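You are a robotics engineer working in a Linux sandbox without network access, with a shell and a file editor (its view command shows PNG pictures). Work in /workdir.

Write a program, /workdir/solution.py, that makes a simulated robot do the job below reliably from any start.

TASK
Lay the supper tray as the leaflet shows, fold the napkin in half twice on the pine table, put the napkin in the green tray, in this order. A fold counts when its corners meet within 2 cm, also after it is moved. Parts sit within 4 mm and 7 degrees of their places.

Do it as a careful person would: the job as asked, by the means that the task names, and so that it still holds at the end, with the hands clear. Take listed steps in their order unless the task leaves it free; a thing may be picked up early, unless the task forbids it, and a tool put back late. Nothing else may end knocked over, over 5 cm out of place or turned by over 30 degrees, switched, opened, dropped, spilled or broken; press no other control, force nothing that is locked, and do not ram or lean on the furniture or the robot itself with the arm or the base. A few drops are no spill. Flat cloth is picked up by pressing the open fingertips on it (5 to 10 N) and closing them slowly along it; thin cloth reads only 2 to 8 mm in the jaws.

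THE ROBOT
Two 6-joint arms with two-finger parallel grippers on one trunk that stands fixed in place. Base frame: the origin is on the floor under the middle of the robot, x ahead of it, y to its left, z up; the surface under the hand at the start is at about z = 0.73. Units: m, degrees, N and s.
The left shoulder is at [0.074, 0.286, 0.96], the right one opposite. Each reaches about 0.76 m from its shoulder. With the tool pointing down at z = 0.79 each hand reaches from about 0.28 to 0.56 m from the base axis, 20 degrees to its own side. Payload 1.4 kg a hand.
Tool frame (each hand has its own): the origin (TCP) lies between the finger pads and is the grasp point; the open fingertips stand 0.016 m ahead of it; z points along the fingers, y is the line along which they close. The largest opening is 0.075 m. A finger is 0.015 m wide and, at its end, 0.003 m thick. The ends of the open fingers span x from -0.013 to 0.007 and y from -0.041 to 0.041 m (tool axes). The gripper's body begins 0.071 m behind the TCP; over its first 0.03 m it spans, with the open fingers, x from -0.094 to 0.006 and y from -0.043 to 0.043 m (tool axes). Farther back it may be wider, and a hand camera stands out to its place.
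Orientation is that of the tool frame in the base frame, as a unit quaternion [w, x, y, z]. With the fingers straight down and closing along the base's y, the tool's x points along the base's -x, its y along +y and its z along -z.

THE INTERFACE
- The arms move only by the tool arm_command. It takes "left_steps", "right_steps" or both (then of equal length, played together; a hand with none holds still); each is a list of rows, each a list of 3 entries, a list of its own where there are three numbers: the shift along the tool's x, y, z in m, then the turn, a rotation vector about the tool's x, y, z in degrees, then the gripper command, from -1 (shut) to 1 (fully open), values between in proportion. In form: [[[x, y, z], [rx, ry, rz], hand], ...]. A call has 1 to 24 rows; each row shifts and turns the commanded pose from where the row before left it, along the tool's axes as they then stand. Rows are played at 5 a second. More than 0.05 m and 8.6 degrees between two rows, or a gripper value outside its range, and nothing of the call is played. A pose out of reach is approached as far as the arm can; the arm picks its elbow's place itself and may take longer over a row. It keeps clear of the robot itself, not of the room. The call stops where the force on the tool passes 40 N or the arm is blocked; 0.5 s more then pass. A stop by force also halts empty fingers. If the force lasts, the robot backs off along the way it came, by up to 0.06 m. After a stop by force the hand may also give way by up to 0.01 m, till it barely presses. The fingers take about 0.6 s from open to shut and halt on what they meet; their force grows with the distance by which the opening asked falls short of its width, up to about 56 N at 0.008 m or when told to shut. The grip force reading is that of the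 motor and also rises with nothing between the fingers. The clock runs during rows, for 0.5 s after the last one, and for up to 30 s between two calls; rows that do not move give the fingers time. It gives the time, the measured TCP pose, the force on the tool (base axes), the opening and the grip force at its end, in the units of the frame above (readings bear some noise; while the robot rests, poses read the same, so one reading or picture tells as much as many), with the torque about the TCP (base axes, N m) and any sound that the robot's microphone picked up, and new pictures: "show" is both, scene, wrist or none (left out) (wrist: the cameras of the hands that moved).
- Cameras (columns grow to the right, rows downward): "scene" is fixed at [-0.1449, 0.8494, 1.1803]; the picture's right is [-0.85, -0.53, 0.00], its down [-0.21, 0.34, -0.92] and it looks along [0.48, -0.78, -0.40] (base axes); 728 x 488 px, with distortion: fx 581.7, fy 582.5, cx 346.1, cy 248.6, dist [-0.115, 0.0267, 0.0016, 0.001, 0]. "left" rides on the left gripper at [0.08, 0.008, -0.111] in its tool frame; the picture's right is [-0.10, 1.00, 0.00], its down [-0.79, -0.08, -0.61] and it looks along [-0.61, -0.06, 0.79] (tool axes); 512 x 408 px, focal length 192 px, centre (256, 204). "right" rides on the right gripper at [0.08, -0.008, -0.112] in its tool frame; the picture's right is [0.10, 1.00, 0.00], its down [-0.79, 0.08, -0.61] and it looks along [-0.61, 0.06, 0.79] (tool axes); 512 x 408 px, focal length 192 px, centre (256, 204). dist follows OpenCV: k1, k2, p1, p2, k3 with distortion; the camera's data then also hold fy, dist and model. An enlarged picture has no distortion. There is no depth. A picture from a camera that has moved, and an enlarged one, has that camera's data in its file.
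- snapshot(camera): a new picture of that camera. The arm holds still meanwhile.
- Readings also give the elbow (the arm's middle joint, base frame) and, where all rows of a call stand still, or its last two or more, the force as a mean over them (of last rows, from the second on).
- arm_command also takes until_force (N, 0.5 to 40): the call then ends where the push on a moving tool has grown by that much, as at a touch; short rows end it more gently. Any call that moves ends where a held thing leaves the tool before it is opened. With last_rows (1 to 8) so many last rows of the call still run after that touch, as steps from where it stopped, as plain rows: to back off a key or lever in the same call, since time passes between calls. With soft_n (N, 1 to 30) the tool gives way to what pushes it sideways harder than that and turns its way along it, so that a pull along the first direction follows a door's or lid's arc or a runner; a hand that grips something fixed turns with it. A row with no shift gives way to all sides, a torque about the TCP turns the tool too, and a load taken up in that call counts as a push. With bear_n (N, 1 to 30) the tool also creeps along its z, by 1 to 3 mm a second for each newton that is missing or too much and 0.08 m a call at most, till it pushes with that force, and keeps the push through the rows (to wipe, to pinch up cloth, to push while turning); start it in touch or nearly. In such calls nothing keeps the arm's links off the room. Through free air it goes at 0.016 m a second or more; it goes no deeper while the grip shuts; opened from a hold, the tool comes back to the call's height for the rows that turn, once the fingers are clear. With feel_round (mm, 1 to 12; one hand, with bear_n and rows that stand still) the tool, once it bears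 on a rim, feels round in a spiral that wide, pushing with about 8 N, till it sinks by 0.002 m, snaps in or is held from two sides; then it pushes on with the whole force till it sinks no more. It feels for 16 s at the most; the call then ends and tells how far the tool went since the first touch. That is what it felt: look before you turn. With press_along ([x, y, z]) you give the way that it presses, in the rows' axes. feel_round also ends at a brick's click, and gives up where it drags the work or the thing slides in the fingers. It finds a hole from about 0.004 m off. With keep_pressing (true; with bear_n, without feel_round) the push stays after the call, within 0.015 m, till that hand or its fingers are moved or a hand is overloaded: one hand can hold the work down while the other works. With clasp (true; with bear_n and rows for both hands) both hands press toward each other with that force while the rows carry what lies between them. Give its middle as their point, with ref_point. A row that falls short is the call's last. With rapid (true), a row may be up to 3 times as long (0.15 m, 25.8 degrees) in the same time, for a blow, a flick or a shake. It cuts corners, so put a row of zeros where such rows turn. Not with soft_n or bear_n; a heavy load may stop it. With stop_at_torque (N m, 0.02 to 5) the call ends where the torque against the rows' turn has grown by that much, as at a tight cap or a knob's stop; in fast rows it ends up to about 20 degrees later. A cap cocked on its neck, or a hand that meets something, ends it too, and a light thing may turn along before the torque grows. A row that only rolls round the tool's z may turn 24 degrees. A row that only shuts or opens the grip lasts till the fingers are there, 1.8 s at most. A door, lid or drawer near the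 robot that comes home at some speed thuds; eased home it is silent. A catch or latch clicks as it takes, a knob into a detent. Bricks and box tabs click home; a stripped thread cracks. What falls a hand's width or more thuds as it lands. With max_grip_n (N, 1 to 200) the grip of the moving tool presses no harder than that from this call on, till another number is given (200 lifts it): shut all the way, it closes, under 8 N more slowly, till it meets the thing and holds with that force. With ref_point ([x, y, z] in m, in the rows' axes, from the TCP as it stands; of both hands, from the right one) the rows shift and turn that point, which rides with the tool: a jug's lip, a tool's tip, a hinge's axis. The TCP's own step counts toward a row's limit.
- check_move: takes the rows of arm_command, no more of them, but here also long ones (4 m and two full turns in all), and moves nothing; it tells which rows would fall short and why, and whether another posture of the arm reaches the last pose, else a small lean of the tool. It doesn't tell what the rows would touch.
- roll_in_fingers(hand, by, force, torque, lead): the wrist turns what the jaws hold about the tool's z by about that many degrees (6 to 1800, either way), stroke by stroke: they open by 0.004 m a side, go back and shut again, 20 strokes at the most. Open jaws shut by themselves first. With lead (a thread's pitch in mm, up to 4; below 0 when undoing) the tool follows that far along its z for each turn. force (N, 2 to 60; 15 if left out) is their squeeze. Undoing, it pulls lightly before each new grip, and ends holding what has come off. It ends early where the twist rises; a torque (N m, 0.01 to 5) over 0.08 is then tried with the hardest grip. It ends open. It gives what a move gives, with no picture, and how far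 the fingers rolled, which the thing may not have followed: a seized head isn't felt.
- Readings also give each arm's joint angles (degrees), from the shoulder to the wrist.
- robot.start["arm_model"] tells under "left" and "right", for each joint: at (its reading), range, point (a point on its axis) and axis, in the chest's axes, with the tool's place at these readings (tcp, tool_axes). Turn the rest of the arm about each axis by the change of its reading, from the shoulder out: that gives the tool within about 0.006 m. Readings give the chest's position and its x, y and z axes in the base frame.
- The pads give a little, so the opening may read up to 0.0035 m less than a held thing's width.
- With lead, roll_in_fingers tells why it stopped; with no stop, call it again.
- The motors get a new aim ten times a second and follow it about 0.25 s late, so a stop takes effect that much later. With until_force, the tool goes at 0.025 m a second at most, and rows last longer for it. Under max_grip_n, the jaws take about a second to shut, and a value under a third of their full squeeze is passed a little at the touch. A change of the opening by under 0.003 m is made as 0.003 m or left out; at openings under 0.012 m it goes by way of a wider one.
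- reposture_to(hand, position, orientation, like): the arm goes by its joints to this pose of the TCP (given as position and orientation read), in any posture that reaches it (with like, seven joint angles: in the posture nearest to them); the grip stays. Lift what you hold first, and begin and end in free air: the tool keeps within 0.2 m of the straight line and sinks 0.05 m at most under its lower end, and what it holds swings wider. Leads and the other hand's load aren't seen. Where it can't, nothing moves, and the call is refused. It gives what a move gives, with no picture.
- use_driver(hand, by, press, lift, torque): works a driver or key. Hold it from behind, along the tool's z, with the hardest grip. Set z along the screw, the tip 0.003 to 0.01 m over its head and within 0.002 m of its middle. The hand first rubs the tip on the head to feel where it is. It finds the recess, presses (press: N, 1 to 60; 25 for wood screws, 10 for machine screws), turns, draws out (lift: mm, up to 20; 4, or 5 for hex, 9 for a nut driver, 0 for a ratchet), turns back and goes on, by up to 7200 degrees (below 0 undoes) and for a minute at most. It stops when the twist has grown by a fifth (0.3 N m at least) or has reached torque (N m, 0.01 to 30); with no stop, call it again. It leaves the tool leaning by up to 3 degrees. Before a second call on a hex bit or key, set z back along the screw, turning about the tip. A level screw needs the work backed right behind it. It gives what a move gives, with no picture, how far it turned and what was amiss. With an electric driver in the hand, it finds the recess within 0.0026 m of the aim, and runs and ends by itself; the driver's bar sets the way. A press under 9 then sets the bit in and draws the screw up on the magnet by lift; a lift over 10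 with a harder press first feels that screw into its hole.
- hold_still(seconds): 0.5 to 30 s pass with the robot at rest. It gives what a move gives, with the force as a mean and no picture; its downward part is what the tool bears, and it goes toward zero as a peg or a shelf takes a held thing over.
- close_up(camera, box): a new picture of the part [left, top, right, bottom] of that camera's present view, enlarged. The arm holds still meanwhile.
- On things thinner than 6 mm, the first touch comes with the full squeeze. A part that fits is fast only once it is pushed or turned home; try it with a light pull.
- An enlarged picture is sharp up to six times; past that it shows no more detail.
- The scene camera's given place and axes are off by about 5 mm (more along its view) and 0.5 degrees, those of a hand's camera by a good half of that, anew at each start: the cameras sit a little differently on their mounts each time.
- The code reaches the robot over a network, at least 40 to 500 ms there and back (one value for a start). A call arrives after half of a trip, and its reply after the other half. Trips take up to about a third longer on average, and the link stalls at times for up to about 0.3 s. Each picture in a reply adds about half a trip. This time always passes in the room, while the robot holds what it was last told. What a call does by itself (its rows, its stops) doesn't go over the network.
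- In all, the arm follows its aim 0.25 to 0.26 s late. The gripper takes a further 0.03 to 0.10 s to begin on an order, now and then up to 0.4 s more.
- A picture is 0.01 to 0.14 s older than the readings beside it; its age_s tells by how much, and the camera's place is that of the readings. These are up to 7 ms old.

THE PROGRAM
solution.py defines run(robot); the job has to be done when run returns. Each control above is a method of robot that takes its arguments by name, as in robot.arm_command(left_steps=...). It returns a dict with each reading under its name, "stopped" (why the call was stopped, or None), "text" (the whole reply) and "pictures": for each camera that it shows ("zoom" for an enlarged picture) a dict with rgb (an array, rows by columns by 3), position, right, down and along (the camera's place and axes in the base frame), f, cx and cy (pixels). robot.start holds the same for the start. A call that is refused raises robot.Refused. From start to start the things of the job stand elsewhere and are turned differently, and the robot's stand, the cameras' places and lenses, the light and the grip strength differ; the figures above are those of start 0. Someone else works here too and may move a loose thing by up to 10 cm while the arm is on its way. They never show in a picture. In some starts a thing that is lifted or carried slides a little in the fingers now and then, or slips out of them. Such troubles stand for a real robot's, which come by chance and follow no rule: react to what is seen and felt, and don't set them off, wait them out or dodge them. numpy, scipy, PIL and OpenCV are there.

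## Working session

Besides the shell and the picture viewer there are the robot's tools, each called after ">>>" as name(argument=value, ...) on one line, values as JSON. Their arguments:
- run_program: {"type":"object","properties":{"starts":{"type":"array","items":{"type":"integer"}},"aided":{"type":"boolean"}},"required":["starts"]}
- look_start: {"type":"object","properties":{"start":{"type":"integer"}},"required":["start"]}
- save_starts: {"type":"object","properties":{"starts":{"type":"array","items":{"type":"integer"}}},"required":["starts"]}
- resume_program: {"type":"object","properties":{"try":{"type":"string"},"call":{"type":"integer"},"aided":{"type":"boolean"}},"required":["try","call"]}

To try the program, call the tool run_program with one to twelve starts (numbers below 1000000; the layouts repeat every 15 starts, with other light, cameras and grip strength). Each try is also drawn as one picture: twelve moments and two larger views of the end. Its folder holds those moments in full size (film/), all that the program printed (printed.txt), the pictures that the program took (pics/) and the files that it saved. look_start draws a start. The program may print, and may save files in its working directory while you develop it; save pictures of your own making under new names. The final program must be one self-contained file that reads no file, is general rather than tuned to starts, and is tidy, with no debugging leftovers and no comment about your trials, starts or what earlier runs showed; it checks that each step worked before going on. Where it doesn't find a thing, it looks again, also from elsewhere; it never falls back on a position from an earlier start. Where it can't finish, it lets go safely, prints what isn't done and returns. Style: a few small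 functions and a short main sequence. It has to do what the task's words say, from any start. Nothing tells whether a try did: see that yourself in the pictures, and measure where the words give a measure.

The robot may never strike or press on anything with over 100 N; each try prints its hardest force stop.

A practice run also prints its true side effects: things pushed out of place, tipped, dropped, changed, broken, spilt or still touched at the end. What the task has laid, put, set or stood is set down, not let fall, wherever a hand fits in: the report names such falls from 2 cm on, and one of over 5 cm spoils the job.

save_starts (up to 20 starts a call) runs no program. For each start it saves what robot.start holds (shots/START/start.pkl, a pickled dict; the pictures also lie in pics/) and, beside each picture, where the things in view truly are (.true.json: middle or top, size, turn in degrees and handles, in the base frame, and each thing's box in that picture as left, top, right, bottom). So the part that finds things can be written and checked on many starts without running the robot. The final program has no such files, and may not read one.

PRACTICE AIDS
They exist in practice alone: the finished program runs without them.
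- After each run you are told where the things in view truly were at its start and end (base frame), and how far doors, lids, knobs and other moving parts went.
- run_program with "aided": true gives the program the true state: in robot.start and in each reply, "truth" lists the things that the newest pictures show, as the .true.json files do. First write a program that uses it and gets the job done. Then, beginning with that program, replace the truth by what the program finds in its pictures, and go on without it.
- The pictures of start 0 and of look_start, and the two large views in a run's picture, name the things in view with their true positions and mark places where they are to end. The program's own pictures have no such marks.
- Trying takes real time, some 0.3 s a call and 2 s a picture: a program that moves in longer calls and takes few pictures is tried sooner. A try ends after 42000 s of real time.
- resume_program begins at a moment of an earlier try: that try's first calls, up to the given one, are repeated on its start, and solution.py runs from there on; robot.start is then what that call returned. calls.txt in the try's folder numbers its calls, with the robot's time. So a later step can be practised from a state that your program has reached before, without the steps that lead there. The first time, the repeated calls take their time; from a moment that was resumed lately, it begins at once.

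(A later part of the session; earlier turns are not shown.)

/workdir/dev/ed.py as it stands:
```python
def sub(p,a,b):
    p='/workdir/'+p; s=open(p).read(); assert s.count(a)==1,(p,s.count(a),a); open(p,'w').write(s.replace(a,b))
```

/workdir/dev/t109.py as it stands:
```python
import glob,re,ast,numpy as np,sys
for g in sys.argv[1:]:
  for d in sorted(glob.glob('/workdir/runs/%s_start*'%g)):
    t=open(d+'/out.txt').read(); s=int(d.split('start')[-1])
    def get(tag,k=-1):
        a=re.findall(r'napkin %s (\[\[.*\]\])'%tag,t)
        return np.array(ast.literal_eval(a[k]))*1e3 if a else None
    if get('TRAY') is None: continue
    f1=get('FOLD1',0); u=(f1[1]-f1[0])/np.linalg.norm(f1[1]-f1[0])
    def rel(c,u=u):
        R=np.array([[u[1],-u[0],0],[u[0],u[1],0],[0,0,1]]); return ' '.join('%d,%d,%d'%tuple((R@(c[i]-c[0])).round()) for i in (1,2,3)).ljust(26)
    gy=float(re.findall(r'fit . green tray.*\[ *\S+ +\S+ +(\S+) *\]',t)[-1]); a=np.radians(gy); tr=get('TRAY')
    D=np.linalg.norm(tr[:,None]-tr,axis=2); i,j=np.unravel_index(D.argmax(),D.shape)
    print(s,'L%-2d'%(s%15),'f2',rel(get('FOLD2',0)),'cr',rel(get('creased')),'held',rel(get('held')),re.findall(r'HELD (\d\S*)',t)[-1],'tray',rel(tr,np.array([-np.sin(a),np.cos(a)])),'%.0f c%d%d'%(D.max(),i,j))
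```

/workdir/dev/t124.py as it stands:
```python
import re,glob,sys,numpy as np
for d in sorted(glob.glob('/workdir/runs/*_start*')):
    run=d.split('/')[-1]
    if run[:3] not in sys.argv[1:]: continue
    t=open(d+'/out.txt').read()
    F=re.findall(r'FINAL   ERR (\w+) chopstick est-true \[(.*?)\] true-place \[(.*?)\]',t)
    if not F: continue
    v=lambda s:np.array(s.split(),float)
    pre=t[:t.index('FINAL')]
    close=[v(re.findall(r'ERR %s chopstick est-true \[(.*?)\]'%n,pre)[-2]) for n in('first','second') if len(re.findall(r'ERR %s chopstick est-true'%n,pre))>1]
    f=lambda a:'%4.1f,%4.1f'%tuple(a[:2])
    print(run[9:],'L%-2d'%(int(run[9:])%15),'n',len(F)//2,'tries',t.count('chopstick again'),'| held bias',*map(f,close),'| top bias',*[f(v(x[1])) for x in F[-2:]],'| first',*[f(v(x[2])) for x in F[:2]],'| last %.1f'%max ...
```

```bash
cd /workdir; cat src/e_survey.py src/f_finding.py
```

```text
# ---------------------------------------------------------------- looking round

# Poses (x, y, z, yaw, tilt, roll) of the left and the right hand, well above all that stands on the table.
LOOKOUTS = [
    ((0.33, 0.28, 0.93, 0, -5, 0), (0.30, -0.28, 0.93, 0, -5, 0)),
    ((0.38, 0.28, 0.90, 70, 5, 0), (0.36, -0.20, 0.88, -75, 10, 0)),
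    ((0.35, -0.08, 0.90, -5, -5, -20), (0.45, -0.32, 0.93, 0, 0, 0)),
    ((0.40, 0.28, 0.88, -75, 15, 0), (0.38, -0.30, 0.88, 70, 15, 0)),
]
ON_TABLE = [0.05, 0.05, 1e-4, 1e-4, 1e-4, 0.2]    # how uncertain the place and the turn of a tray are at first
TRAYS = {"tray": ("red", TRAY_HALF, 0.008), "green tray": ("green", (GREEN_HALF, GREEN_HALF), 0.02)}


def lookout(x, y, z, *angles):
    return pose((x, y, z), pointing(*angles))


def find_tray(view, name, known):
    """Search the whole view for one of the trays; if its place is known, this tells the arm's errors."""
    estimate, (colour, half, height) = view.arm.estimate, TRAYS[name]
    masks = from_above(view, TABLE + height)
    score, x, y, yaw = best_match(masks[colour], ~masks[colour], masks["seen"], [rectangle(*half)], range(-40, 45, 8))
    TRACE("find", name, np.round([score, x, y, yaw], 3))  # DEV
    if score < 0.5:
        return False
    before = estimate.mean.copy(), estimate.cov.copy(), dict(estimate.slots)
    if not known:
        estimate.put(name, flat_pose(x, y, TABLE, yaw), ON_TABLE)
    middle = view.pixels((x, y, TABLE))
    mean, _ = estimate.solve(lambda m: (view.pixels(estimate.get(name, m)[:3], view.camera(m)) - middle) / 4,
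                             [view.arm.hand, name], estimate.mean, 99)
    if (known and fit(view, name, 0.014, mean=mean)) or fit(view, name, 0.025, mean=mean):
        return True
    estimate.mean, estimate.cov, estimate.slots = before
    return False


def find_wall(view):
    """Where the table ends to the right of the tray, counted from the tray's middle."""
    estimate, masks = view.arm.estimate, from_above(view)
    x, y = estimate.get("tray")[:2]
    rows, ys = np.abs(GRID[:, 0, 0] - x - 0.15) < 0.2, GRID[0, :, 1]
    bare = masks["wood"][rows].sum(axis=0) <= 0.25 * masks["seen"][rows].sum(axis=0)
    wall = ys[bare & (ys < y - TRAY_HALF[1] - 0.02)].max()
    TRACE("wall", wall - y)  # DEV
    return wall - y


def overview(arms):
    """The colour masks of the whole table, each half as the hand above it sees it."""
    estimate = arms[0].estimate
    x = max(estimate.get("tray")[0] - 0.02, 0.27)
    y = (estimate.get("tray")[1] + estimate.get("green tray")[1]) / 2
    reply = move({arm: [lookout(x, y + 0.15 * arm.side, 1.03, -8 * arm.side, 15)] for arm in arms},
                 step=0.04, opening=WIDE, show="wrist")
    views = [View(arm, reply["pictures"][arm.hand]) for arm in arms]
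    for view, (nearer, farther) in zip(views[::-1], itertools.permutations(TRAYS)):
        if not fit(view, nearer, 0.012):
            find_tray(view, nearer, False)
        fit(view, farther, 0.012)
    left, right = map(from_above, views)
    on_left = left["seen"] & ((GRID[..., 1] > y) | ~right["seen"])
    return {name: np.where(on_left, left[name], right[name]) for name in left if name != "rgb"}


def find_obstacles(estimate, masks):
    """Find the chopsticks' stand by its dark rails, and the leaflet by its lower edge."""
    ahead, left = np.moveaxis(GRID - estimate.get("tray")[:2], -1, 0)
    dark = masks["brown"] & (left > TRAY_HALF[1] + 0.01) & (ahead < 0.2)
    rails = [rectangle(0.014, 0.06), *(rectangle(0.035, 0.006) + (0, y) for y in (-0.063, 0.063))]
    score, x, y, yaw = best_match(dark, ~dark, masks["seen"], rails, range(-40, 41, 4))
    TRACE("stand", np.round([score, x, y, yaw], 3))  # DEV
    if score > 0.25:
        estimate.put("stand", flat_pose(x, y, TABLE, yaw), [0.01] * 6)
    paper = ndimage.binary_opening(masks["white"], iterations=3) & (ahead > 0.2)
    foot = paper & np.roll(masks["wood"] | masks["cloth"], 7, axis=0)
    depth, width = BOXES["leaflet"].half
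    score, x, y, yaw = best_match(foot, ~foot, masks["seen"], [rectangle(0.005, width)], range(-30, 31, 2))
    TRACE("leaflet", np.round([score, x, y, yaw], 3))  # DEV
    if score > 0.25:
        estimate.put("leaflet", flat_pose(x, y, TABLE, yaw) @ pose((depth - 0.007, 0, 0)), [0.01] * 6)


def survey(arms):
    """Look at the trays from several sides, which finds them and tells the arms' errors."""
    reply, known, walls, views = arms[0].robot.start, set(), [], {arm: [] for arm in arms}
    for poses in [None] + LOOKOUTS:
        if poses:
            reply = move({arm: [lookout(*p)] for arm, p in zip(arms, poses)}, show="wrist")
        for arm, nearest in zip(arms[::-1], TRAYS):
            view = View(arm, reply["pictures"][arm.hand])
            views[arm].append(view)
            for name in dict.fromkeys([nearest, "tray"]):
                if (name == nearest or name in known) and find_tray(view, name, name in known):
                    known.add(name)
            if nearest == "tray" and "tray" in known:
                walls.append(find_wall(view))
    for arm in arms:
        view = View(arm, reply["pictures"][arm.hand])
        view.rgb = np.mean([v.rgb for v in views[arm]], axis=0)
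        fit_fingers(view)
    if len(known) < len(TRAYS):
        raise Failed("the trays were not found")
    arm.estimate.reset("wall", arm.estimate.get("tray")[1] + np.median(walls), [0.01])
    find_obstacles(arm.estimate, overview(arms))


# ---------------------------------------------------------------- finding a way

HOVER = 0.05
CLEAR = TABLE + 0.11    # a hand at this height passes over all that stands on the table


@functools.cache
def hand_points(opening):
    """Points all over the hand, in the tool's frame."""
    return np.concatenate([np.linspace(a, b, 5) for piece in gripper_pieces(opening) + WRIST
                           for a, b in itertools.combinations(np.array(piece), 2)])


def box_gaps(estimate, points, names):
    """How far each point stays from the nearest of these boxes."""
    gaps = np.ones(len(points))
    for name in estimate.slots.keys() & names:
        local, box = apply(np.linalg.inv(estimate.where(name)), points), BOXES[name]
        beside = (np.abs(local[:, :2] - np.outer(local[:, 2], (box.slope, 0))) - box.half).max(axis=1)
        gaps = np.minimum(gaps, np.maximum(beside, local[:, 2] - box.height))
    return gaps


def clearance(estimate, points, but=None):
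    """How far the points stay from the wall, the leaflet and the vessels."""
    gaps = [points[:, 1].min() - estimate.get("wall")[0], box_gaps(estimate, points, ["leaflet"]).min()]
    for name in VESSELS.keys() & estimate.slots.keys() - {but}:
        x, y, z = (points - estimate.get(name)[:3]).T
        gaps.append(np.maximum(np.hypot(x, y) - VESSELS[name].radius, z - VESSELS[name].height).min())
    return min(gaps)


def plan_way(arm, begin, end, points, heights, load=None):
    """The lowest, and then the straightest, way on which these points of the tool pass the other things."""
    def gap(frame):
        return clearance(arm.estimate, apply(frame, points), load)

    way = (end - begin)[:3, 3]
    halfway = arm.tool((arm.joints_for(begin)[0] + arm.joints_for(end)[0]) / 2)[:3, :3]
    asides = sorted(np.arange(-6, 7) * 0.02, key=abs)
    usable = functools.cache(lambda up: allowed(arm, [shifted(frame, up * UP) for frame in (begin, end)], arm.opening))
    for height, aside, share in itertools.product(heights, asides, (0.5, 0.25, 0.75)):
        if aside and not usable(height):
            continue
        bend = pose(begin[:3, 3] + share * way + aside * unit(np.cross(UP, way)), halfway)
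        if load:
            bend[:3, :3] = advanced(begin, share * difference(begin, end))[:3, :3]
        path = [shifted(frame, height * UP) for frame in (begin, bend, end)]
        needed = min(0.012, gap(path[0]) - 0.002, gap(path[2]) - 0.002)
        if all(gap(advanced(a, part * difference(a, b))) > needed for a, b in zip(path, path[1:])
               for part in np.linspace(0, 1, 9)) and allowed(arm, path, arm.opening):
            TRACE("way", height, share, round(aside, 2), round(needed, 3))  # DEV
            return path
    raise Failed("there is no free way for the hand")


def travel(arm, target, opening):
    """Take the empty hand up, across and down to a pose."""
    begin, end = (shifted(frame, max(0, CLEAR - frame[2, 3]) * UP) for frame in (arm.tool(), target))
    if arm.room(begin) < 3:
        begin = arm.nearer(begin, 0.025)
    path = plan_way(arm, begin, end, hand_points(max(opening, arm.opening)), (0, -0.02, -0.035))
    move({arm: path + [target] * (not np.allclose(path[-1], target))}, opening=opening)


def overlook(arm, point, distance=0.32):
    """A pose from which the hand's camera has the point in the middle of its free view."""
    yaw = yaw_of(point - arm.chain.points[0])
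    sight = arm.mount[:3, 3] + distance * np.array([-0.2, 0, 0.98])
    targets = [pose(point - pointing(yaw, tilt) @ sight, pointing(yaw, tilt)) for tilt in range(-10, 46, 5)]
    return max(targets, key=lambda target: min(arm.room(target), 25))


# ---------------------------------------------------------------- finding the tableware

# How uncertain the place and the turn of a thing are.
STANDING = [0.02, 0.02, 0.0005, 0.01, 0.01, 1e-4]
PERCHED = [0.01, 0.01, 0.003, 0.08, 0.08, 1e-4]
LYING = [0.02, 0.02, 0.001, 0.015, 1e-4, 0.1]
HELD = [0.003, 0.003, 0.003, 0.03, 0.03, 0.03]
# Places to look at, in the tray's frame.
SEARCHED = [(0.17, 0, 0), (0.29, 0, 0), (0, 0.27, 0), (0, 0.38, 0), (0.2, 0.15, 0), (0, 0.15, 0), (0, 0, 0)]


def place_of(estimate, name):
    return estimate.where("tray") @ pose(PLACES[name])


def within_reach(arm):
    return np.linalg.norm(GRID - arm.chain.points[0, :2], axis=2) < 0.72


def spot_vessel(view, name):
    """The place with the best round rim of the right size and colour."""
    vessel = VESSELS[name]
    masks = from_above(view, TABLE + vessel.height)
    dx, dy = np.gradient(cv2.GaussianBlur(np.log(masks["rgb"] + 10), (0, 0), 0.8), axis=(0, 1))
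    grain = np.sum((dx + 1j * dy) ** 2, axis=2) / (np.sum(dx ** 2 + dy ** 2, axis=2) + 0.003) * masks["seen"]
    cells = np.add.outer(np.arange(-30, 31), 1j * np.arange(-30, 31)) * CELL
    ring = np.exp(-((np.abs(cells) - vessel.radius) / CELL) ** 2)
    roundness = signal.fftconvolve(grain, ring * np.exp(-2j * np.angle(cells)) / ring.sum(), "same").real
    colour, napkin = (cv2.GaussianBlur(np.float32(masks[key]), (0, 0), 0.7 * vessel.radius / CELL)
                      for key in (vessel.colour, "blue"))
    score = roundness * np.minimum(colour / (0.1 if vessel.colour == "navy" else 0.3), 1)
    score *= (napkin < 0.2) & within_reach(view.arm)
    cell = np.unravel_index(score.argmax(), score.shape)
    TRACE("spot", name, round(score[cell], 2), round(colour[cell], 2), GRID[cell])  # DEV
    return flat_pose(*GRID[cell]) if score[cell] > 0.35 else None


def spot_stick(view, name):
    """The pose of the best pale line, other than the one that the other chopstick makes."""
    estimate, height = view.arm.estimate, TABLE + STAND_TOP + STICK_THICK / 2
    masks = from_above(view, height)
    pale = np.log(masks["rgb"].min(axis=2) + 10)
    ridge = masks["seen"] & (cv2.morphologyEx(pale, cv2.MORPH_TOPHAT, np.ones((7, 7))) > 0.16)
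    ridge &= within_reach(view.arm) & ~ndimage.binary_closing(masks["blue"], iterations=5)
    for other in set(STICKS) & estimate.slots.keys() - {name}:
        local = np.abs((GRID - estimate.get(other)[:2]) @ estimate.where(other)[:2, :2])
        ridge &= (local[..., 0] > 0.007) | (local[..., 1] > STICK_HALF + 0.01)
    ground = masks["wood"] | masks["brown"] | masks["red"] | masks["blue"]
    score, x, y, yaw = best_match(ridge, ground, masks["seen"], [rectangle(0.002, STICK_HALF)], range(-50, 51, 2))
    TRACE("spot", name, np.round([score, x, y, yaw], 3))  # DEV
    if score < 0.3:
        return None
    across, along = np.meshgrid(np.arange(-5, 6) * CELL, np.arange(-70, 71) * CELL)
    band = apply(flat_pose(x, y, height, yaw), np.dstack([across, along, 0 * along]))
    ridge, brown, red, seen = (sample(mask, (band[..., 1::-1] - GRID[0, 0, ::-1]) / CELL) > 0.5
                               for mask in (ridge, masks["brown"], masks["red"], masks["seen"]))
    # The thick end is where the line begins; what shows beside the line tells what it lies on.
    end = 8 + np.correlate(ridge[:, 4:7].any(axis=1), np.r_[np.full(8, -2.0), np.ones(24)])[:70].argmax()
    if not seen[end - 4, 5]:
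        return None
    rails = brown[end:end + 52].any() and brown[end + 52:end + 105].any()
    support = REST_TOP if red[end:].mean() > 0.2 else STAND_TOP if rails else 0
    end = view.on_plane(view.pixels(band[end, 5:6]), TABLE + support + STICK_THICK / 2)[0]
    return flat_pose(*end, yaw) @ pose((0, STICK_HALF, 0))


def look(arm, reply=None):
    """The reply's picture, or else a new one; the trays in it tell the arm's present errors."""
    view = View(arm, reply["pictures"][arm.hand]) if reply else glance(arm)
    view.trays = [name for name in TRAYS if fit(view, name, 0.007, 0.45)]
    return view


def measure(arm, name, frame, least=0.77):
    """Find a thing close to where it is expected, in an enlarged picture; in the fingers it may have slid down."""
    estimate = arm.estimate
    view = glance(arm, np.concatenate([apply(frame, BODIES[name] + margin) for margin in circle(0.018, 4)]))
    sideways = holding(arm) or view.camera()[2, 3] < apply(frame, BODIES[name])[:, 2].max() + 0.025
    outlines = STICK_OUTLINES if name in STICKS else [side_edges(name) if sideways else EDGES[name]]
    if holding(arm):
        sigma, guesses = HELD, [(0.004, 0), (0.008, 0), (0.008, -0.01 * UP)]
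    elif name in STICKS:
        sigma, guesses = LYING, [(0.006, along * frame[:3, 1]) for along in (0, 0.008, -0.008, 0.016)]
    else:
        on_tray = box_gaps(estimate, frame[None, :3, 3], ["tray"])[0] < 0.02
        sigma, guesses = PERCHED if on_tray else STANDING, [(0.008, 0), (0.004, 0)]
    for (reach, offset), edges in itertools.product(guesses, outlines):
        estimate.put(name, shifted(frame, offset), sigma)
        if name in VESSELS and fit(view, name, reach, least, edges=edges):
            return True
        if (name in STICKS and fit(view, name, reach, 0.75, edges=edges + 4 * edges[2:3])
                and fit(view, name, 0.002, edges=4 * edges[2:3])):
            return True
    estimate.put(name, frame, sigma)
    return False


def find(view, name):
    """Search the whole view for a piece of tableware; chopsticks side by side on their rests hide each other."""
    arm = view.arm
    frames = [spot_vessel(view, name)] if name in VESSELS else [spot_stick(view, name), place_of(arm.estimate, name)]
    return any(measure(arm, name, frame) for frame in frames if frame is not None)


def search(arm, names):
    """Look where the things were seen last, and then from elsewhere, till they are found."""
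    estimate, missing = arm.estimate, list(names)
    tray = estimate.where("tray")
    points = [estimate.get(name)[:3] - 0.04 * LEFT * (name not in VESSELS)
              for name in names + ["stand"] * (names[0] in STICKS) if name in estimate.slots]
    for x, y, _ in points + list(apply(tray, SEARCHED if names[0] in VESSELS else SEARCHED[2:])):
        travel(arm, overlook(arm, np.array([max(x, 0.28), max(y, tray[1, 3] - 0.03), TABLE])), WIDE)
        view = look(arm)
        missing = [name for name in missing if not find(view, name)]
        if not missing:
            return
    raise Failed(f"the {missing[0]} was not found")
```

```bash
cd /workdir/dev && python3 -c "
from ed import sub
sub('src/j_folding.py','beyond + 0.003','beyond + 0.005')
" && cd .. && python3 dev/build.py && cp -r src dev/src_100; grep -n "beyond + " src/j_folding.py
```

```text
2035 lines
289:        point, share = apply(end, (beyond + 0.005, y, height)), np.interp(y, (0.12, 0.25), (1, 0))
```

>>> run_program(starts=[395,396,397,398,399,400,401,402,403,404,405,406], aided=true)

```text
start 395: the program ran to its end; ended at 382 s after 302 calls; force stops 0; side effects: none; picture: runs/100_start395/film.png
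truly, at the start (base frame, m): rice bowl middle [0.551, -0.182, 0.757], turned -3.0 degrees; relish dish middle [0.693, -0.255, 0.743], turned -23.0 degrees; tea cup middle [0.689, -0.398, 0.759], turned 164.0 degrees; long chopstick middle [0.317, 0.026, 0.747], turned 75.0 degrees; long chopstick middle [0.354, 0.016, 0.747], turned 75.0 degrees; napkin middle [0.565, 0.021, 0.73], its own corners [[0.734, -0.143, 0.731], [0.727, 0.179, 0.731], [0.404, 0.177, 0.731], [0.412, -0.144, 0.731]], 100% lying open; pine table top [0.648, -0.01, 0.73], turned 90.0 degrees; basket top [0.406, 0.296, 0.735], turned -75.0 degrees; chopstick stand middle [0.335, 0.021, 0.736], turned -105.0 degrees; supper tray middle [0.383, -0.285, 0.742], turned -90.0 degrees; green tray middle [0.406, 0.296, 0.745], turned -75.0 degrees
truly, at the end (base frame, m): rice bowl middle [0.406, -0.207, 0.762], turned -1.0 degrees; relish dish middle [0.413, -0.302, 0.748], turned 37.0 degrees; tea cup middle [0.412, -0.378, 0.764], turned 135.0 degrees; long chopstick middle [0.322, -0.284, 0.753], turned 90.0 degrees; long chopstick middle [0.334, -0.284, 0.753], turned 90.0 degrees; napkin middle [0.4, 0.296, 0.739], its own corners [[0.497, 0.236, 0.736], [0.492, 0.237, 0.737], [0.491, 0.247, 0.738], [0.491, 0.243, 0.736]], 27% lying open; pine table top [0.648, -0.01, 0.73], turned 90.0 degrees; basket top [0.406, 0.296, 0.735], turned -75.0 degrees; chopstick stand middle [0.335, 0.021, 0.736], turned -105.0 degrees; supper tray middle [0.383, -0.285, 0.742], turned -90.0 degrees; green tray middle [0.406, 0.296, 0.745], turned -75.0 degrees

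start 396: the program ran to its end; ended at 420 s after 319 calls; force stops 0; side effects: none; picture: runs/100_start396/film.png
truly, at the start (base frame, m): rice bowl middle [0.517, -0.218, 0.757], turned -164.0 degrees; relish dish middle [0.717, -0.376, 0.743], turned 162.0 degrees; tea cup middle [0.495, -0.363, 0.759], turned 15.0 degrees; long chopstick middle [0.286, -0.032, 0.747], turned 96.0 degrees; long chopstick middle [0.324, -0.028, 0.747], turned 96.0 degrees; napkin middle [0.481, -0.026, 0.74], its own corners [[0.608, -0.142, 0.731], [0.602, 0.091, 0.731], [0.378, 0.108, 0.731], [0.386, -0.133, 0.731]], 55% lying open; pine table top [0.598, -0.06, 0.73], turned 90.0 degrees; basket top [0.439, 0.25, 0.735], turned -102.0 degrees; chopstick stand middle [0.305, -0.03, 0.736], turned -84.0 degrees; supper tray middle [0.333, -0.335, 0.742], turned -90.0 degrees; green tray middle [0.439, 0.25, 0.745], turned -102.0 degrees
truly, at the end (base frame, m): rice bowl middle [0.356, -0.256, 0.762], turned -162.0 degrees; relish dish middle [0.362, -0.352, 0.748], turned -153.0 degrees; tea cup middle [0.365, -0.429, 0.764], turned 15.0 degrees; long chopstick middle [0.272, -0.336, 0.753], turned 90.0 degrees; long chopstick middle [0.282, -0.336, 0.753], turned 90.0 degrees; napkin middle [0.438, 0.256, 0.738], its own corners [[0.502, 0.164, 0.737], [0.504, 0.166, 0.737], [0.505, 0.177, 0.738], [0.497, 0.173, 0.736]], 27% lying open; pine table top [0.598, -0.06, 0.73], turned 90.0 degrees; basket top [0.439, 0.25, 0.735], turned -102.0 degrees; chopstick stand middle [0.305, -0.03, 0.736], turned -84.0 degrees; supper tray middle [0.333, -0.335, 0.742], turned -90.0 degrees; green tray middle [0.439, 0.25, 0.745], turned -102.0 degrees

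start 397: the program ran to its end; ended at 415 s after 334 calls; force stops 0; side effects: none; picture: runs/100_start397/film.png
truly, at the start (base frame, m): rice bowl middle [0.62, -0.2, 0.757], turned -170.0 degrees; relish dish middle [0.544, -0.357, 0.743], turned 109.0 degrees; tea cup middle [0.695, -0.385, 0.759], turned 22.0 degrees; long chopstick middle [0.29, 0.008, 0.747], turned 87.0 degrees; long chopstick middle [0.328, 0.005, 0.747], turned 87.0 degrees; napkin middle [0.507, 0.036, 0.731], its own corners [[0.673, -0.132, 0.731], [0.672, 0.191, 0.731], [0.351, 0.195, 0.735], [0.35, -0.124, 0.731]], 100% lying open; pine table top [0.648, -0.01, 0.73], turned 90.0 degrees; basket top [0.482, 0.301, 0.735], turned -89.0 degrees; chopstick stand middle [0.309, 0.006, 0.736], turned -93.0 degrees; supper tray middle [0.383, -0.285, 0.742], turned -90.0 degrees; green tray middle [0.482, 0.301, 0.745], turned -89.0 degrees
truly, at the end (base frame, m): rice bowl middle [0.406, -0.207, 0.762], turned -168.0 degrees; relish dish middle [0.413, -0.301, 0.748], turned 109.0 degrees; tea cup middle [0.412, -0.377, 0.764], turned 7.0 degrees; long chopstick middle [0.322, -0.286, 0.753], turned 90.0 degrees; long chopstick middle [0.334, -0.284, 0.753], turned 90.0 degrees; napkin middle [0.474, 0.299, 0.738], its own corners [[0.561, 0.238, 0.736], [0.557, 0.211, 0.736], [0.563, 0.243, 0.739], [0.551, 0.235, 0.736]], 29% lying open; pine table top [0.648, -0.01, 0.73], turned 90.0 degrees; basket top [0.482, 0.301, 0.735], turned -89.0 degrees; supper tray middle [0.383, -0.285, 0.742], turned -90.0 degrees; chopstick stand middle [0.309, 0.006, 0.736], turned -93.0 degrees; green tray middle [0.482, 0.301, 0.745], turned -89.0 degrees

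start 398: the program ran to its end; ended at 390 s after 313 calls; force stops 0; side effects: none; picture: runs/100_start398/film.png
truly, at the start (base frame, m): rice bowl middle [0.533, -0.195, 0.757], turned -135.0 degrees; relish dish middle [0.445, -0.322, 0.743], turned 145.0 degrees; tea cup middle [0.55, -0.338, 0.759], turned -26.0 degrees; long chopstick middle [0.235, 0.055, 0.747], turned 88.0 degrees; long chopstick middle [0.273, 0.053, 0.747], turned 88.0 degrees; napkin middle [0.487, 0.024, 0.731], its own corners [[0.653, -0.145, 0.731], [0.654, 0.178, 0.731], [0.331, 0.186, 0.731], [0.33, -0.137, 0.731]], 100% lying open; pine table top [0.548, -0.01, 0.73], turned 90.0 degrees; basket top [0.354, 0.319, 0.735], turned -100.0 degrees; chopstick stand middle [0.254, 0.054, 0.736], turned -92.0 degrees; supper tray middle [0.283, -0.285, 0.742], turned -90.0 degrees; green tray middle [0.354, 0.319, 0.745], turned -100.0 degrees
truly, at the end (base frame, m): rice bowl middle [0.306, -0.206, 0.762], turned -133.0 degrees; relish dish middle [0.313, -0.303, 0.748], turned 146.0 degrees; tea cup middle [0.311, -0.378, 0.764], turned -24.0 degrees; long chopstick middle [0.222, -0.285, 0.753], turned 90.0 degrees; long chopstick middle [0.233, -0.284, 0.753], turned 90.0 degrees; napkin middle [0.356, 0.336, 0.739], its own corners [[0.433, 0.251, 0.737], [0.422, 0.25, 0.738], [0.423, 0.259, 0.739], [0.429, 0.258, 0.736]], 27% lying open; pine table top [0.548, -0.01, 0.73], turned 90.0 degrees; basket top [0.354, 0.319, 0.735], turned -100.0 degrees; chopstick stand middle [0.254, 0.054, 0.736], turned -92.0 degrees; supper tray middle [0.283, -0.285, 0.742], turned -90.0 degrees; green tray middle [0.354, 0.319, 0.745], turned -100.0 degrees

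start 399: the program ran to its end; ended at 503 s after 317 calls; force stops 0; side effects: none; picture: runs/100_start399/film.png
truly, at the start (base frame, m): rice bowl middle [0.616, -0.17, 0.757], turned 131.0 degrees; relish dish middle [0.693, -0.307, 0.743], turned 80.0 degrees; tea cup middle [0.561, -0.357, 0.759], turned -165.0 degrees; long chopstick middle [0.319, 0.01, 0.747], turned 93.0 degrees; long chopstick middle [0.357, 0.012, 0.747], turned 93.0 degrees; napkin middle [0.54, 0.046, 0.732], its own corners [[0.688, -0.137, 0.731], [0.719, 0.185, 0.731], [0.404, 0.192, 0.768], [0.368, -0.092, 0.734]], 100% lying open; pine table top [0.648, -0.01, 0.73], turned 90.0 degrees; basket top [0.452, 0.296, 0.735], turned -89.0 degrees; chopstick stand middle [0.338, 0.011, 0.736], turned -87.0 degrees; green tray middle [0.452, 0.296, 0.745], turned -89.0 degrees; supper tray middle [0.383, -0.285, 0.742], turned -90.0 degrees
truly, at the end (base frame, m): rice bowl middle [0.405, -0.206, 0.762], turned 135.0 degrees; relish dish middle [0.414, -0.301, 0.748], turned 171.0 degrees; tea cup middle [0.414, -0.379, 0.764], turned -164.0 degrees; long chopstick middle [0.324, -0.286, 0.753], turned 90.0 degrees; long chopstick middle [0.333, -0.285, 0.753], turned 90.0 degrees; napkin middle [0.446, 0.301, 0.738], its own corners [[0.528, 0.225, 0.737], [0.53, 0.227, 0.737], [0.53, 0.237, 0.738], [0.525, 0.233, 0.736]], 27% lying open; pine table top [0.648, -0.01, 0.73], turned 90.0 degrees; basket top [0.452, 0.296, 0.735], turned -89.0 degrees; supper tray middle [0.383, -0.285, 0.742], turned -90.0 degrees; chopstick stand middle [0.338, 0.011, 0.736], turned -87.0 degrees; green tray middle [0.452, 0.296, 0.745], turned -89.0 degrees

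start 400: the program ran to its end; ended at 629 s after 426 calls; force stops 0; side effects: none; picture: runs/100_start400/film.png
truly, at the start (base frame, m): rice bowl middle [0.601, -0.277, 0.757], turned 127.0 degrees; relish dish middle [0.547, -0.458, 0.743], turned 118.0 degrees; tea cup middle [0.65, -0.457, 0.759], turned 7.0 degrees; long chopstick middle [0.338, -0.084, 0.747], turned 94.0 degrees; long chopstick middle [0.376, -0.081, 0.747], turned 94.0 degrees; napkin middle [0.521, -0.045, 0.735], its own corners [[0.669, -0.227, 0.731], [0.698, 0.095, 0.731], [0.385, 0.123, 0.751], [0.356, -0.188, 0.741]], 100% lying open; pine table top [0.648, -0.11, 0.73], turned 90.0 degrees; basket top [0.413, 0.197, 0.735], turned -92.0 degrees; chopstick stand middle [0.357, -0.082, 0.736], turned -86.0 degrees; supper tray middle [0.383, -0.385, 0.742], turned -90.0 degrees; green tray middle [0.413, 0.197, 0.745], turned -92.0 degrees
truly, at the end (base frame, m): rice bowl middle [0.405, -0.308, 0.762], turned 130.0 degrees; relish dish middle [0.414, -0.402, 0.748], turned 104.0 degrees; tea cup middle [0.412, -0.479, 0.764], turned 7.0 degrees; long chopstick middle [0.324, -0.387, 0.753], turned 90.0 degrees; long chopstick middle [0.331, -0.386, 0.753], turned 90.0 degrees; napkin middle [0.408, 0.19, 0.74], its own corners [[0.492, 0.136, 0.736], [0.496, 0.111, 0.736], [0.495, 0.134, 0.738], [0.489, 0.134, 0.736]], 28% lying open; pine table top [0.648, -0.11, 0.73], turned 90.0 degrees; basket top [0.413, 0.197, 0.735], turned -92.0 degrees; chopstick stand middle [0.357, -0.082, 0.736], turned -86.0 degrees; green tray middle [0.413, 0.197, 0.745], turned -92.0 degrees; supper tray middle [0.383, -0.385, 0.742], turned -90.0 degrees

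start 401: the program ran to its end; ended at 579 s after 349 calls; force stops 0; side effects: none; picture: runs/100_start401/film.png
truly, at the start (base frame, m): rice bowl middle [0.57, -0.18, 0.757], turned -69.0 degrees; relish dish middle [0.514, -0.416, 0.743], turned 4.0 degrees; tea cup middle [0.516, -0.33, 0.759], turned -162.0 degrees; long chopstick middle [0.223, 0.01, 0.747], turned 101.0 degrees; long chopstick middle [0.26, 0.017, 0.747], turned 101.0 degrees; napkin middle [0.452, 0.048, 0.73], its own corners [[0.608, -0.129, 0.731], [0.627, 0.193, 0.731], [0.305, 0.218, 0.731], [0.286, -0.104, 0.731]], 100% lying open; pine table top [0.548, -0.01, 0.73], turned 90.0 degrees; basket top [0.296, 0.334, 0.735], turned -92.0 degrees; chopstick stand middle [0.242, 0.013, 0.736], turned -79.0 degrees; supper tray middle [0.283, -0.285, 0.742], turned -90.0 degrees; green tray middle [0.296, 0.334, 0.745], turned -92.0 degrees
truly, at the end (base frame, m): rice bowl middle [0.306, -0.206, 0.762], turned -68.0 degrees; relish dish middle [0.311, -0.303, 0.748], turned -72.0 degrees; tea cup middle [0.313, -0.377, 0.764], turned -162.0 degrees; long chopstick middle [0.221, -0.284, 0.753], turned 90.0 degrees; long chopstick middle [0.232, -0.285, 0.753], turned 90.0 degrees; napkin middle [0.292, 0.335, 0.738], its own corners [[0.367, 0.25, 0.736], [0.365, 0.253, 0.737], [0.367, 0.263, 0.738], [0.367, 0.259, 0.736]], 28% lying open; pine table top [0.548, -0.01, 0.73], turned 90.0 degrees; basket top [0.296, 0.334, 0.735], turned -92.0 degrees; chopstick stand middle [0.242, 0.013, 0.736], turned -79.0 degrees; green tray middle [0.296, 0.334, 0.745], turned -92.0 degrees; supper tray middle [0.283, -0.285, 0.742], turned -90.0 degrees

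start 402: the program ran to its end; ended at 407 s after 327 calls; force stops 0; side effects: none; picture: runs/100_start402/film.png
truly, at the start (base frame, m): rice bowl middle [0.494, -0.279, 0.757], turned 98.0 degrees; relish dish middle [0.625, -0.34, 0.743], turned -23.0 degrees; tea cup middle [0.429, -0.463, 0.759], turned -127.0 degrees; long chopstick middle [0.204, -0.093, 0.747], turned 101.0 degrees; long chopstick middle [0.241, -0.086, 0.747], turned 101.0 degrees; napkin middle [0.46, -0.045, 0.733], its own corners [[0.608, -0.227, 0.731], [0.638, 0.094, 0.731], [0.33, 0.125, 0.761], [0.288, -0.188, 0.731]], 100% lying open; pine table top [0.548, -0.11, 0.73], turned 90.0 degrees; basket top [0.413, 0.203, 0.735], turned -70.0 degrees; supper tray middle [0.283, -0.385, 0.742], turned -90.0 degrees; chopstick stand middle [0.222, -0.09, 0.736], turned -79.0 degrees; green tray middle [0.413, 0.203, 0.745], turned -70.0 degrees
truly, at the end (base frame, m): rice bowl middle [0.306, -0.307, 0.762], turned 97.0 degrees; relish dish middle [0.313, -0.403, 0.748], turned -83.0 degrees; tea cup middle [0.313, -0.478, 0.764], turned -127.0 degrees; long chopstick middle [0.223, -0.386, 0.753], turned 90.0 degrees; long chopstick middle [0.232, -0.385, 0.753], turned 90.0 degrees; napkin middle [0.409, 0.205, 0.738], its own corners [[0.509, 0.151, 0.737], [0.51, 0.158, 0.737], [0.506, 0.169, 0.739], [0.504, 0.159, 0.736]], 28% lying open; pine table top [0.548, -0.11, 0.73], turned 90.0 degrees; basket top [0.413, 0.203, 0.735], turned -70.0 degrees; chopstick stand middle [0.222, -0.09, 0.736], turned -79.0 degrees; supper tray middle [0.283, -0.385, 0.742], turned -90.0 degrees; green tray middle [0.413, 0.203, 0.745], turned -70.0 degrees

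start 403: the program ran to its end; ended at 382 s after 360 calls; force stops 0; side effects: none; picture: runs/100_start403/film.png
truly, at the start (base frame, m): rice bowl middle [0.527, -0.175, 0.757], turned 95.0 degrees; relish dish middle [0.569, -0.304, 0.743], turned 71.0 degrees; tea cup middle [0.519, -0.417, 0.759], turned -30.0 degrees; long chopstick middle [0.225, 0.083, 0.747], turned 114.0 degrees; long chopstick middle [0.26, 0.098, 0.747], turned 114.0 degrees; napkin middle [0.453, 0.034, 0.731], its own corners [[0.646, -0.102, 0.731], [0.589, 0.216, 0.731], [0.271, 0.164, 0.731], [0.328, -0.147, 0.741]], 100% lying open; pine table top [0.548, -0.01, 0.73], turned 90.0 degrees; basket top [0.353, 0.321, 0.735], turned -91.0 degrees; chopstick stand middle [0.242, 0.091, 0.736], turned -66.0 degrees; supper tray middle [0.283, -0.285, 0.742], turned -90.0 degrees; green tray middle [0.353, 0.321, 0.745], turned -91.0 degrees
truly, at the end (base frame, m): rice bowl middle [0.306, -0.208, 0.762], turned 96.0 degrees; relish dish middle [0.313, -0.303, 0.748], turned 87.0 degrees; tea cup middle [0.314, -0.378, 0.764], turned -30.0 degrees; long chopstick middle [0.221, -0.284, 0.753], turned 90.0 degrees; long chopstick middle [0.232, -0.285, 0.753], turned 90.0 degrees; napkin middle [0.351, 0.32, 0.738], its own corners [[0.437, 0.242, 0.736], [0.431, 0.244, 0.737], [0.428, 0.256, 0.739], [0.433, 0.255, 0.736]], 27% lying open; pine table top [0.548, -0.01, 0.73], turned 90.0 degrees; basket top [0.353, 0.321, 0.735], turned -91.0 degrees; chopstick stand middle [0.242, 0.091, 0.736], turned -66.0 degrees; supper tray middle [0.283, -0.285, 0.742], turned -90.0 degrees; green tray middle [0.353, 0.321, 0.745], turned -91.0 degrees

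start 404: the program ran to its end; ended at 411 s after 307 calls; force stops 0; side effects: none; picture: runs/100_start404/film.png
truly, at the start (base frame, m): rice bowl middle [0.632, -0.486, 0.757], turned 58.0 degrees; relish dish middle [0.623, -0.267, 0.743], turned 57.0 degrees; tea cup middle [0.487, -0.494, 0.759], turned -146.0 degrees; long chopstick middle [0.266, -0.039, 0.747], turned 115.0 degrees; long chopstick middle [0.301, -0.023, 0.747], turned 115.0 degrees; napkin middle [0.518, -0.054, 0.731], its own corners [[0.684, -0.222, 0.731], [0.684, 0.1, 0.731], [0.365, 0.099, 0.753], [0.362, -0.216, 0.731]], 100% lying open; pine table top [0.598, -0.11, 0.73], turned 90.0 degrees; basket top [0.373, 0.207, 0.735], turned -82.0 degrees; chopstick stand middle [0.284, -0.031, 0.736], turned -65.0 degrees; supper tray middle [0.333, -0.385, 0.742], turned -90.0 degrees; green tray middle [0.373, 0.207, 0.745], turned -82.0 degrees
truly, at the end (base frame, m): rice bowl middle [0.355, -0.306, 0.762], turned 59.0 degrees; relish dish middle [0.364, -0.404, 0.748], turned -2.0 degrees; tea cup middle [0.363, -0.478, 0.764], turned -131.0 degrees; long chopstick middle [0.272, -0.385, 0.753], turned 90.0 degrees; long chopstick middle [0.282, -0.386, 0.753], turned 89.0 degrees; napkin middle [0.369, 0.211, 0.738], its own corners [[0.461, 0.145, 0.737], [0.461, 0.149, 0.737], [0.456, 0.158, 0.739], [0.457, 0.154, 0.736]], 27% lying open; pine table top [0.598, -0.11, 0.73], turned 90.0 degrees; basket top [0.373, 0.207, 0.735], turned -82.0 degrees; chopstick stand middle [0.284, -0.031, 0.736], turned -65.0 degrees; supper tray middle [0.333, -0.385, 0.742], turned -90.0 degrees; green tray middle [0.373, 0.207, 0.745], turned -82.0 degrees

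start 405: the program ran to its end; ended at 450 s after 318 calls; force stops 0; side effects: none; picture: runs/100_start405/film.png
truly, at the start (base frame, m): rice bowl middle [0.555, -0.229, 0.757], turned 175.0 degrees; relish dish middle [0.62, -0.396, 0.743], turned 120.0 degrees; tea cup middle [0.498, -0.352, 0.759], turned 41.0 degrees; long chopstick middle [0.271, 0.068, 0.747], turned 75.0 degrees; long chopstick middle [0.308, 0.058, 0.747], turned 75.0 degrees; napkin middle [0.53, 0.02, 0.73], its own corners [[0.693, -0.151, 0.731], [0.698, 0.172, 0.731], [0.376, 0.184, 0.731], [0.37, -0.138, 0.731]], 100% lying open; pine table top [0.598, -0.01, 0.73], turned 90.0 degrees; basket top [0.486, 0.309, 0.735], turned -77.0 degrees; chopstick stand middle [0.29, 0.063, 0.736], turned -105.0 degrees; supper tray middle [0.333, -0.285, 0.742], turned -90.0 degrees; green tray middle [0.486, 0.309, 0.745], turned -77.0 degrees
truly, at the end (base frame, m): rice bowl middle [0.356, -0.207, 0.762], turned 177.0 degrees; relish dish middle [0.363, -0.303, 0.748], turned -166.0 degrees; tea cup middle [0.363, -0.378, 0.764], turned 41.0 degrees; long chopstick middle [0.283, -0.285, 0.753], turned 90.0 degrees; long chopstick middle [0.273, -0.285, 0.753], turned 91.0 degrees; napkin middle [0.468, 0.328, 0.739], its own corners [[0.56, 0.268, 0.737], [0.562, 0.273, 0.737], [0.561, 0.278, 0.738], [0.554, 0.271, 0.736]], 27% lying open; pine table top [0.598, -0.01, 0.73], turned 90.0 degrees; basket top [0.486, 0.309, 0.735], turned -77.0 degrees; chopstick stand middle [0.29, 0.063, 0.736], turned -105.0 degrees; supper tray middle [0.333, -0.285, 0.742], turned -90.0 degrees; green tray middle [0.486, 0.309, 0.745], turned -77.0 degrees

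start 406: the program ran to its end; ended at 434 s after 307 calls; force stops 0; side effects: none; picture: runs/100_start406/film.png
truly, at the start (base frame, m): rice bowl middle [0.477, -0.196, 0.757], turned 130.0 degrees; relish dish middle [0.606, -0.365, 0.743], turned -120.0 degrees; tea cup middle [0.466, -0.363, 0.759], turned 29.0 degrees; long chopstick middle [0.221, 0.05, 0.747], turned 74.0 degrees; long chopstick middle [0.257, 0.04, 0.747], turned 74.0 degrees; napkin middle [0.42, 0.042, 0.734], its own corners [[0.575, -0.134, 0.731], [0.593, 0.187, 0.731], [0.283, 0.211, 0.759], [0.253, -0.107, 0.731]], 100% lying open; pine table top [0.548, -0.01, 0.73], turned 90.0 degrees; basket top [0.294, 0.297, 0.735], turned -102.0 degrees; chopstick stand middle [0.239, 0.045, 0.736], turned -106.0 degrees; supper tray middle [0.283, -0.285, 0.742], turned -90.0 degrees; green tray middle [0.294, 0.297, 0.745], turned -102.0 degrees
truly, at the end (base frame, m): rice bowl middle [0.306, -0.208, 0.762], turned 130.0 degrees; relish dish middle [0.313, -0.302, 0.748], turned -165.0 degrees; tea cup middle [0.314, -0.378, 0.764], turned 29.0 degrees; long chopstick middle [0.22, -0.286, 0.753], turned 90.0 degrees; long chopstick middle [0.232, -0.286, 0.753], turned 90.0 degrees; napkin middle [0.295, 0.302, 0.738], its own corners [[0.36, 0.207, 0.736], [0.355, 0.209, 0.737], [0.357, 0.22, 0.739], [0.359, 0.218, 0.736]], 27% lying open; pine table top [0.548, -0.01, 0.73], turned 90.0 degrees; basket top [0.294, 0.297, 0.735], turned -102.0 degrees; chopstick stand middle [0.239, 0.045, 0.736], turned -106.0 degrees; green tray middle [0.294, 0.297, 0.745], turned -102.0 degrees; supper tray middle [0.283, -0.285, 0.742], turned -90.0 degrees
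```

```bash
cd /workdir/dev; python3 t109.py 100; python3 nap.py 100 | grep 'Trying\|Not done\|=='; python3 t124.py 100 | tail -30
```

```text
395 L5  f2 -5,-5,1 -5,4,3 -5,8,0      cr -4,0,2 -2,11,3 -5,8,0      held -4,2,1 -2,13,2 -4,8,0      1.9 tray -5,2,1 -3,12,2 -4,8,0      13 c02
396 L6  f2 3,-3,2 2,9,3 -6,7,0        cr 2,-1,2 3,12,3 -6,7,0       held 2,-2,2 3,11,3 -7,6,0       2.2 tray 2,2,0 0,13,1 -7,8,-1       13 c02
397 L7  f2 -6,-24,0 -2,-3,2 -11,0,0   cr -5,-25,0 0,-3,2 -11,0,0    held -6,-25,0 2,6,3 -11,0,0     1.9 tray -5,-27,0 2,5,3 -10,-3,0    33 c12
398 L8  f2 -15,-9,-1 -13,2,2 -5,5,-1  cr -13,-7,0 -12,5,2 -5,4,-1   held -12,-7,0 -12,4,2 -4,5,-1   2.4 tray -11,-3,1 -11,6,2 -5,6,-1   13 c02
399 L9  f2 2,-6,0 1,4,2 -3,7,-1       cr 2,0,1 2,9,3 -3,7,0         held 2,0,2 2,12,3 -3,6,0        2.2 tray 2,2,0 2,12,1 -3,8,-1       12 c02
400 L10 f2 1,-28,-1 2,-11,1 -4,3,-1   cr -2,-26,-1 1,-8,1 -3,4,-1   held 0,-27,-1 2,-9,1 -3,3,-1    1.9 tray 5,-25,0 3,-2,2 -3,-2,0     25 c01
401 L11 f2 1,-2,1 0,9,3 0,8,0         cr -1,-1,1 0,12,3 0,7,0       held -1,0,1 0,12,3 0,8,0        1.9 tray -2,3,1 -1,13,2 0,9,0       13 c02
402 L12 f2 7,3,1 5,14,2 -4,8,0        cr 5,5,1 5,18,3 -4,9,0        held 4,5,1 4,17,3 -4,9,0        2.1 tray 3,6,0 3,18,2 -2,9,-1       18 c02
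403 L13 f2 -6,-8,0 -10,4,3 -2,10,0    cr -5,-3,1 -9,8,3 -2,11,0     held -4,-3,1 -8,9,3 -2,11,0     1.9 tray -6,2,1 -9,14,3 -4,13,0     17 c02
404 L14 f2 2,-1,1 -2,8,2 -2,9,0       cr 1,2,1 -3,13,3 -2,9,0       held 1,2,1 -3,13,3 -2,9,0       2.2 tray 1,4,0 -3,14,2 -3,9,-1      14 c02
405 L0  f2 2,-2,2 3,8,3 -5,5,0        cr 3,4,1 4,12,2 -5,4,0        held 3,3,0 5,11,1 -5,4,-1       2.5 tray 3,4,0 3,10,1 -5,4,-1       10 c02
406 L1  f2 -3,-4,1 -5,6,3 -2,9,0      cr -3,-2,1 -3,9,3 -2,9,0      held -5,-2,2 -5,9,3 -4,8,0      2.2 tray -5,1,1 -6,12,3 -3,11,0     14 c02
== 395 layout 5
== 396 layout 6
      Trying the first fold again: the napkin is rucked
== 397 layout 7
== 398 layout 8
== 399 layout 9
== 400 layout 10
      Trying again: a pose is out of reach
      Trying again: a pose is out of reach
== 401 layout 11
      Trying the tea cup again: a move was stopped: stopped in row 3 (right hand): the arm was blocked; the commanded pose is 
== 402 layout 12
== 403 layout 13
== 404 layout 14
== 405 layout 0
== 406 layout 1
395 L5  n 1 tries 0 | held bias  1.1, 0.5  0.8,-0.3 | top bias  0.1,-0.4 -0.3,-0.2 | first  0.0, 1.0  1.0, 1.0 | last 1.4
396 L6  n 1 tries 0 | held bias  0.7, 0.3  1.2, 0.1 | top bias  0.0,-0.3  0.2,-0.2 | first  0.0,-1.0 -1.0,-1.0 | last 1.4
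397 L7  n 1 tries 0 | held bias  0.8, 0.2 -0.1,-0.5 | top bias -0.4, 1.5  0.4, 0.5 | first  0.0,-1.0  1.0, 1.0 | last 1.4
398 L8  n 1 tries 0 | held bias  0.2, 0.7  1.0, 0.3 | top bias  1.1, 0.2  0.8,-0.0 | first  0.0, 0.0  0.0, 1.0 | last 1.0
399 L9  n 1 tries 0 | held bias  0.9,-0.2  1.4,-0.6 | top bias -0.2, 0.4 -0.0,-0.2 | first  2.0,-1.0  0.0, 0.0 | last 2.2
400 L10 n 1 tries 0 | held bias  0.4,-0.1  1.4, 0.1 | top bias  0.1, 0.2  0.5, 0.6 | first  2.0,-2.0 -2.0,-1.0 | last 2.8
401 L11 n 1 tries 0 | held bias  0.3,-0.4  0.9,-0.1 | top bias  0.2,-0.2  0.3, 0.3 | first -1.0, 1.0 -1.0, 0.0 | last 1.4
402 L12 n 1 tries 0 | held bias  0.7, 0.3  0.7, 0.3 | top bias  0.2, 0.8  0.4, 0.3 | first  1.0,-1.0 -1.0, 0.0 | last 1.4
403 L13 n 1 tries 0 | held bias  0.7, 0.2  0.8,-1.0 | top bias  0.4, 0.4 -0.4, 0.4 | first -1.0, 1.0 -1.0, 0.0 | last 1.4
404 L14 n 1 tries 0 | held bias  0.2,-0.3  1.1, 0.4 | top bias  1.9, 0.4  1.6,-0.1 | first  0.0, 0.0 -1.0,-1.0 | last 1.4
405 L0  n 1 tries 0 | held bias  0.2, 0.1  0.7,-0.0 | top bias -0.1, 0.3  0.2, 0.6 | first  1.0, 0.0 -0.0, 0.0 | last 1.0
406 L1  n 1 tries 0 | held bias  0.6, 0.4 -0.0, 0.2 | top bias  1.5, 0.4  1.5,-0.0 | first -2.0,-1.0 -1.0,-1.0 | last 2.2
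```

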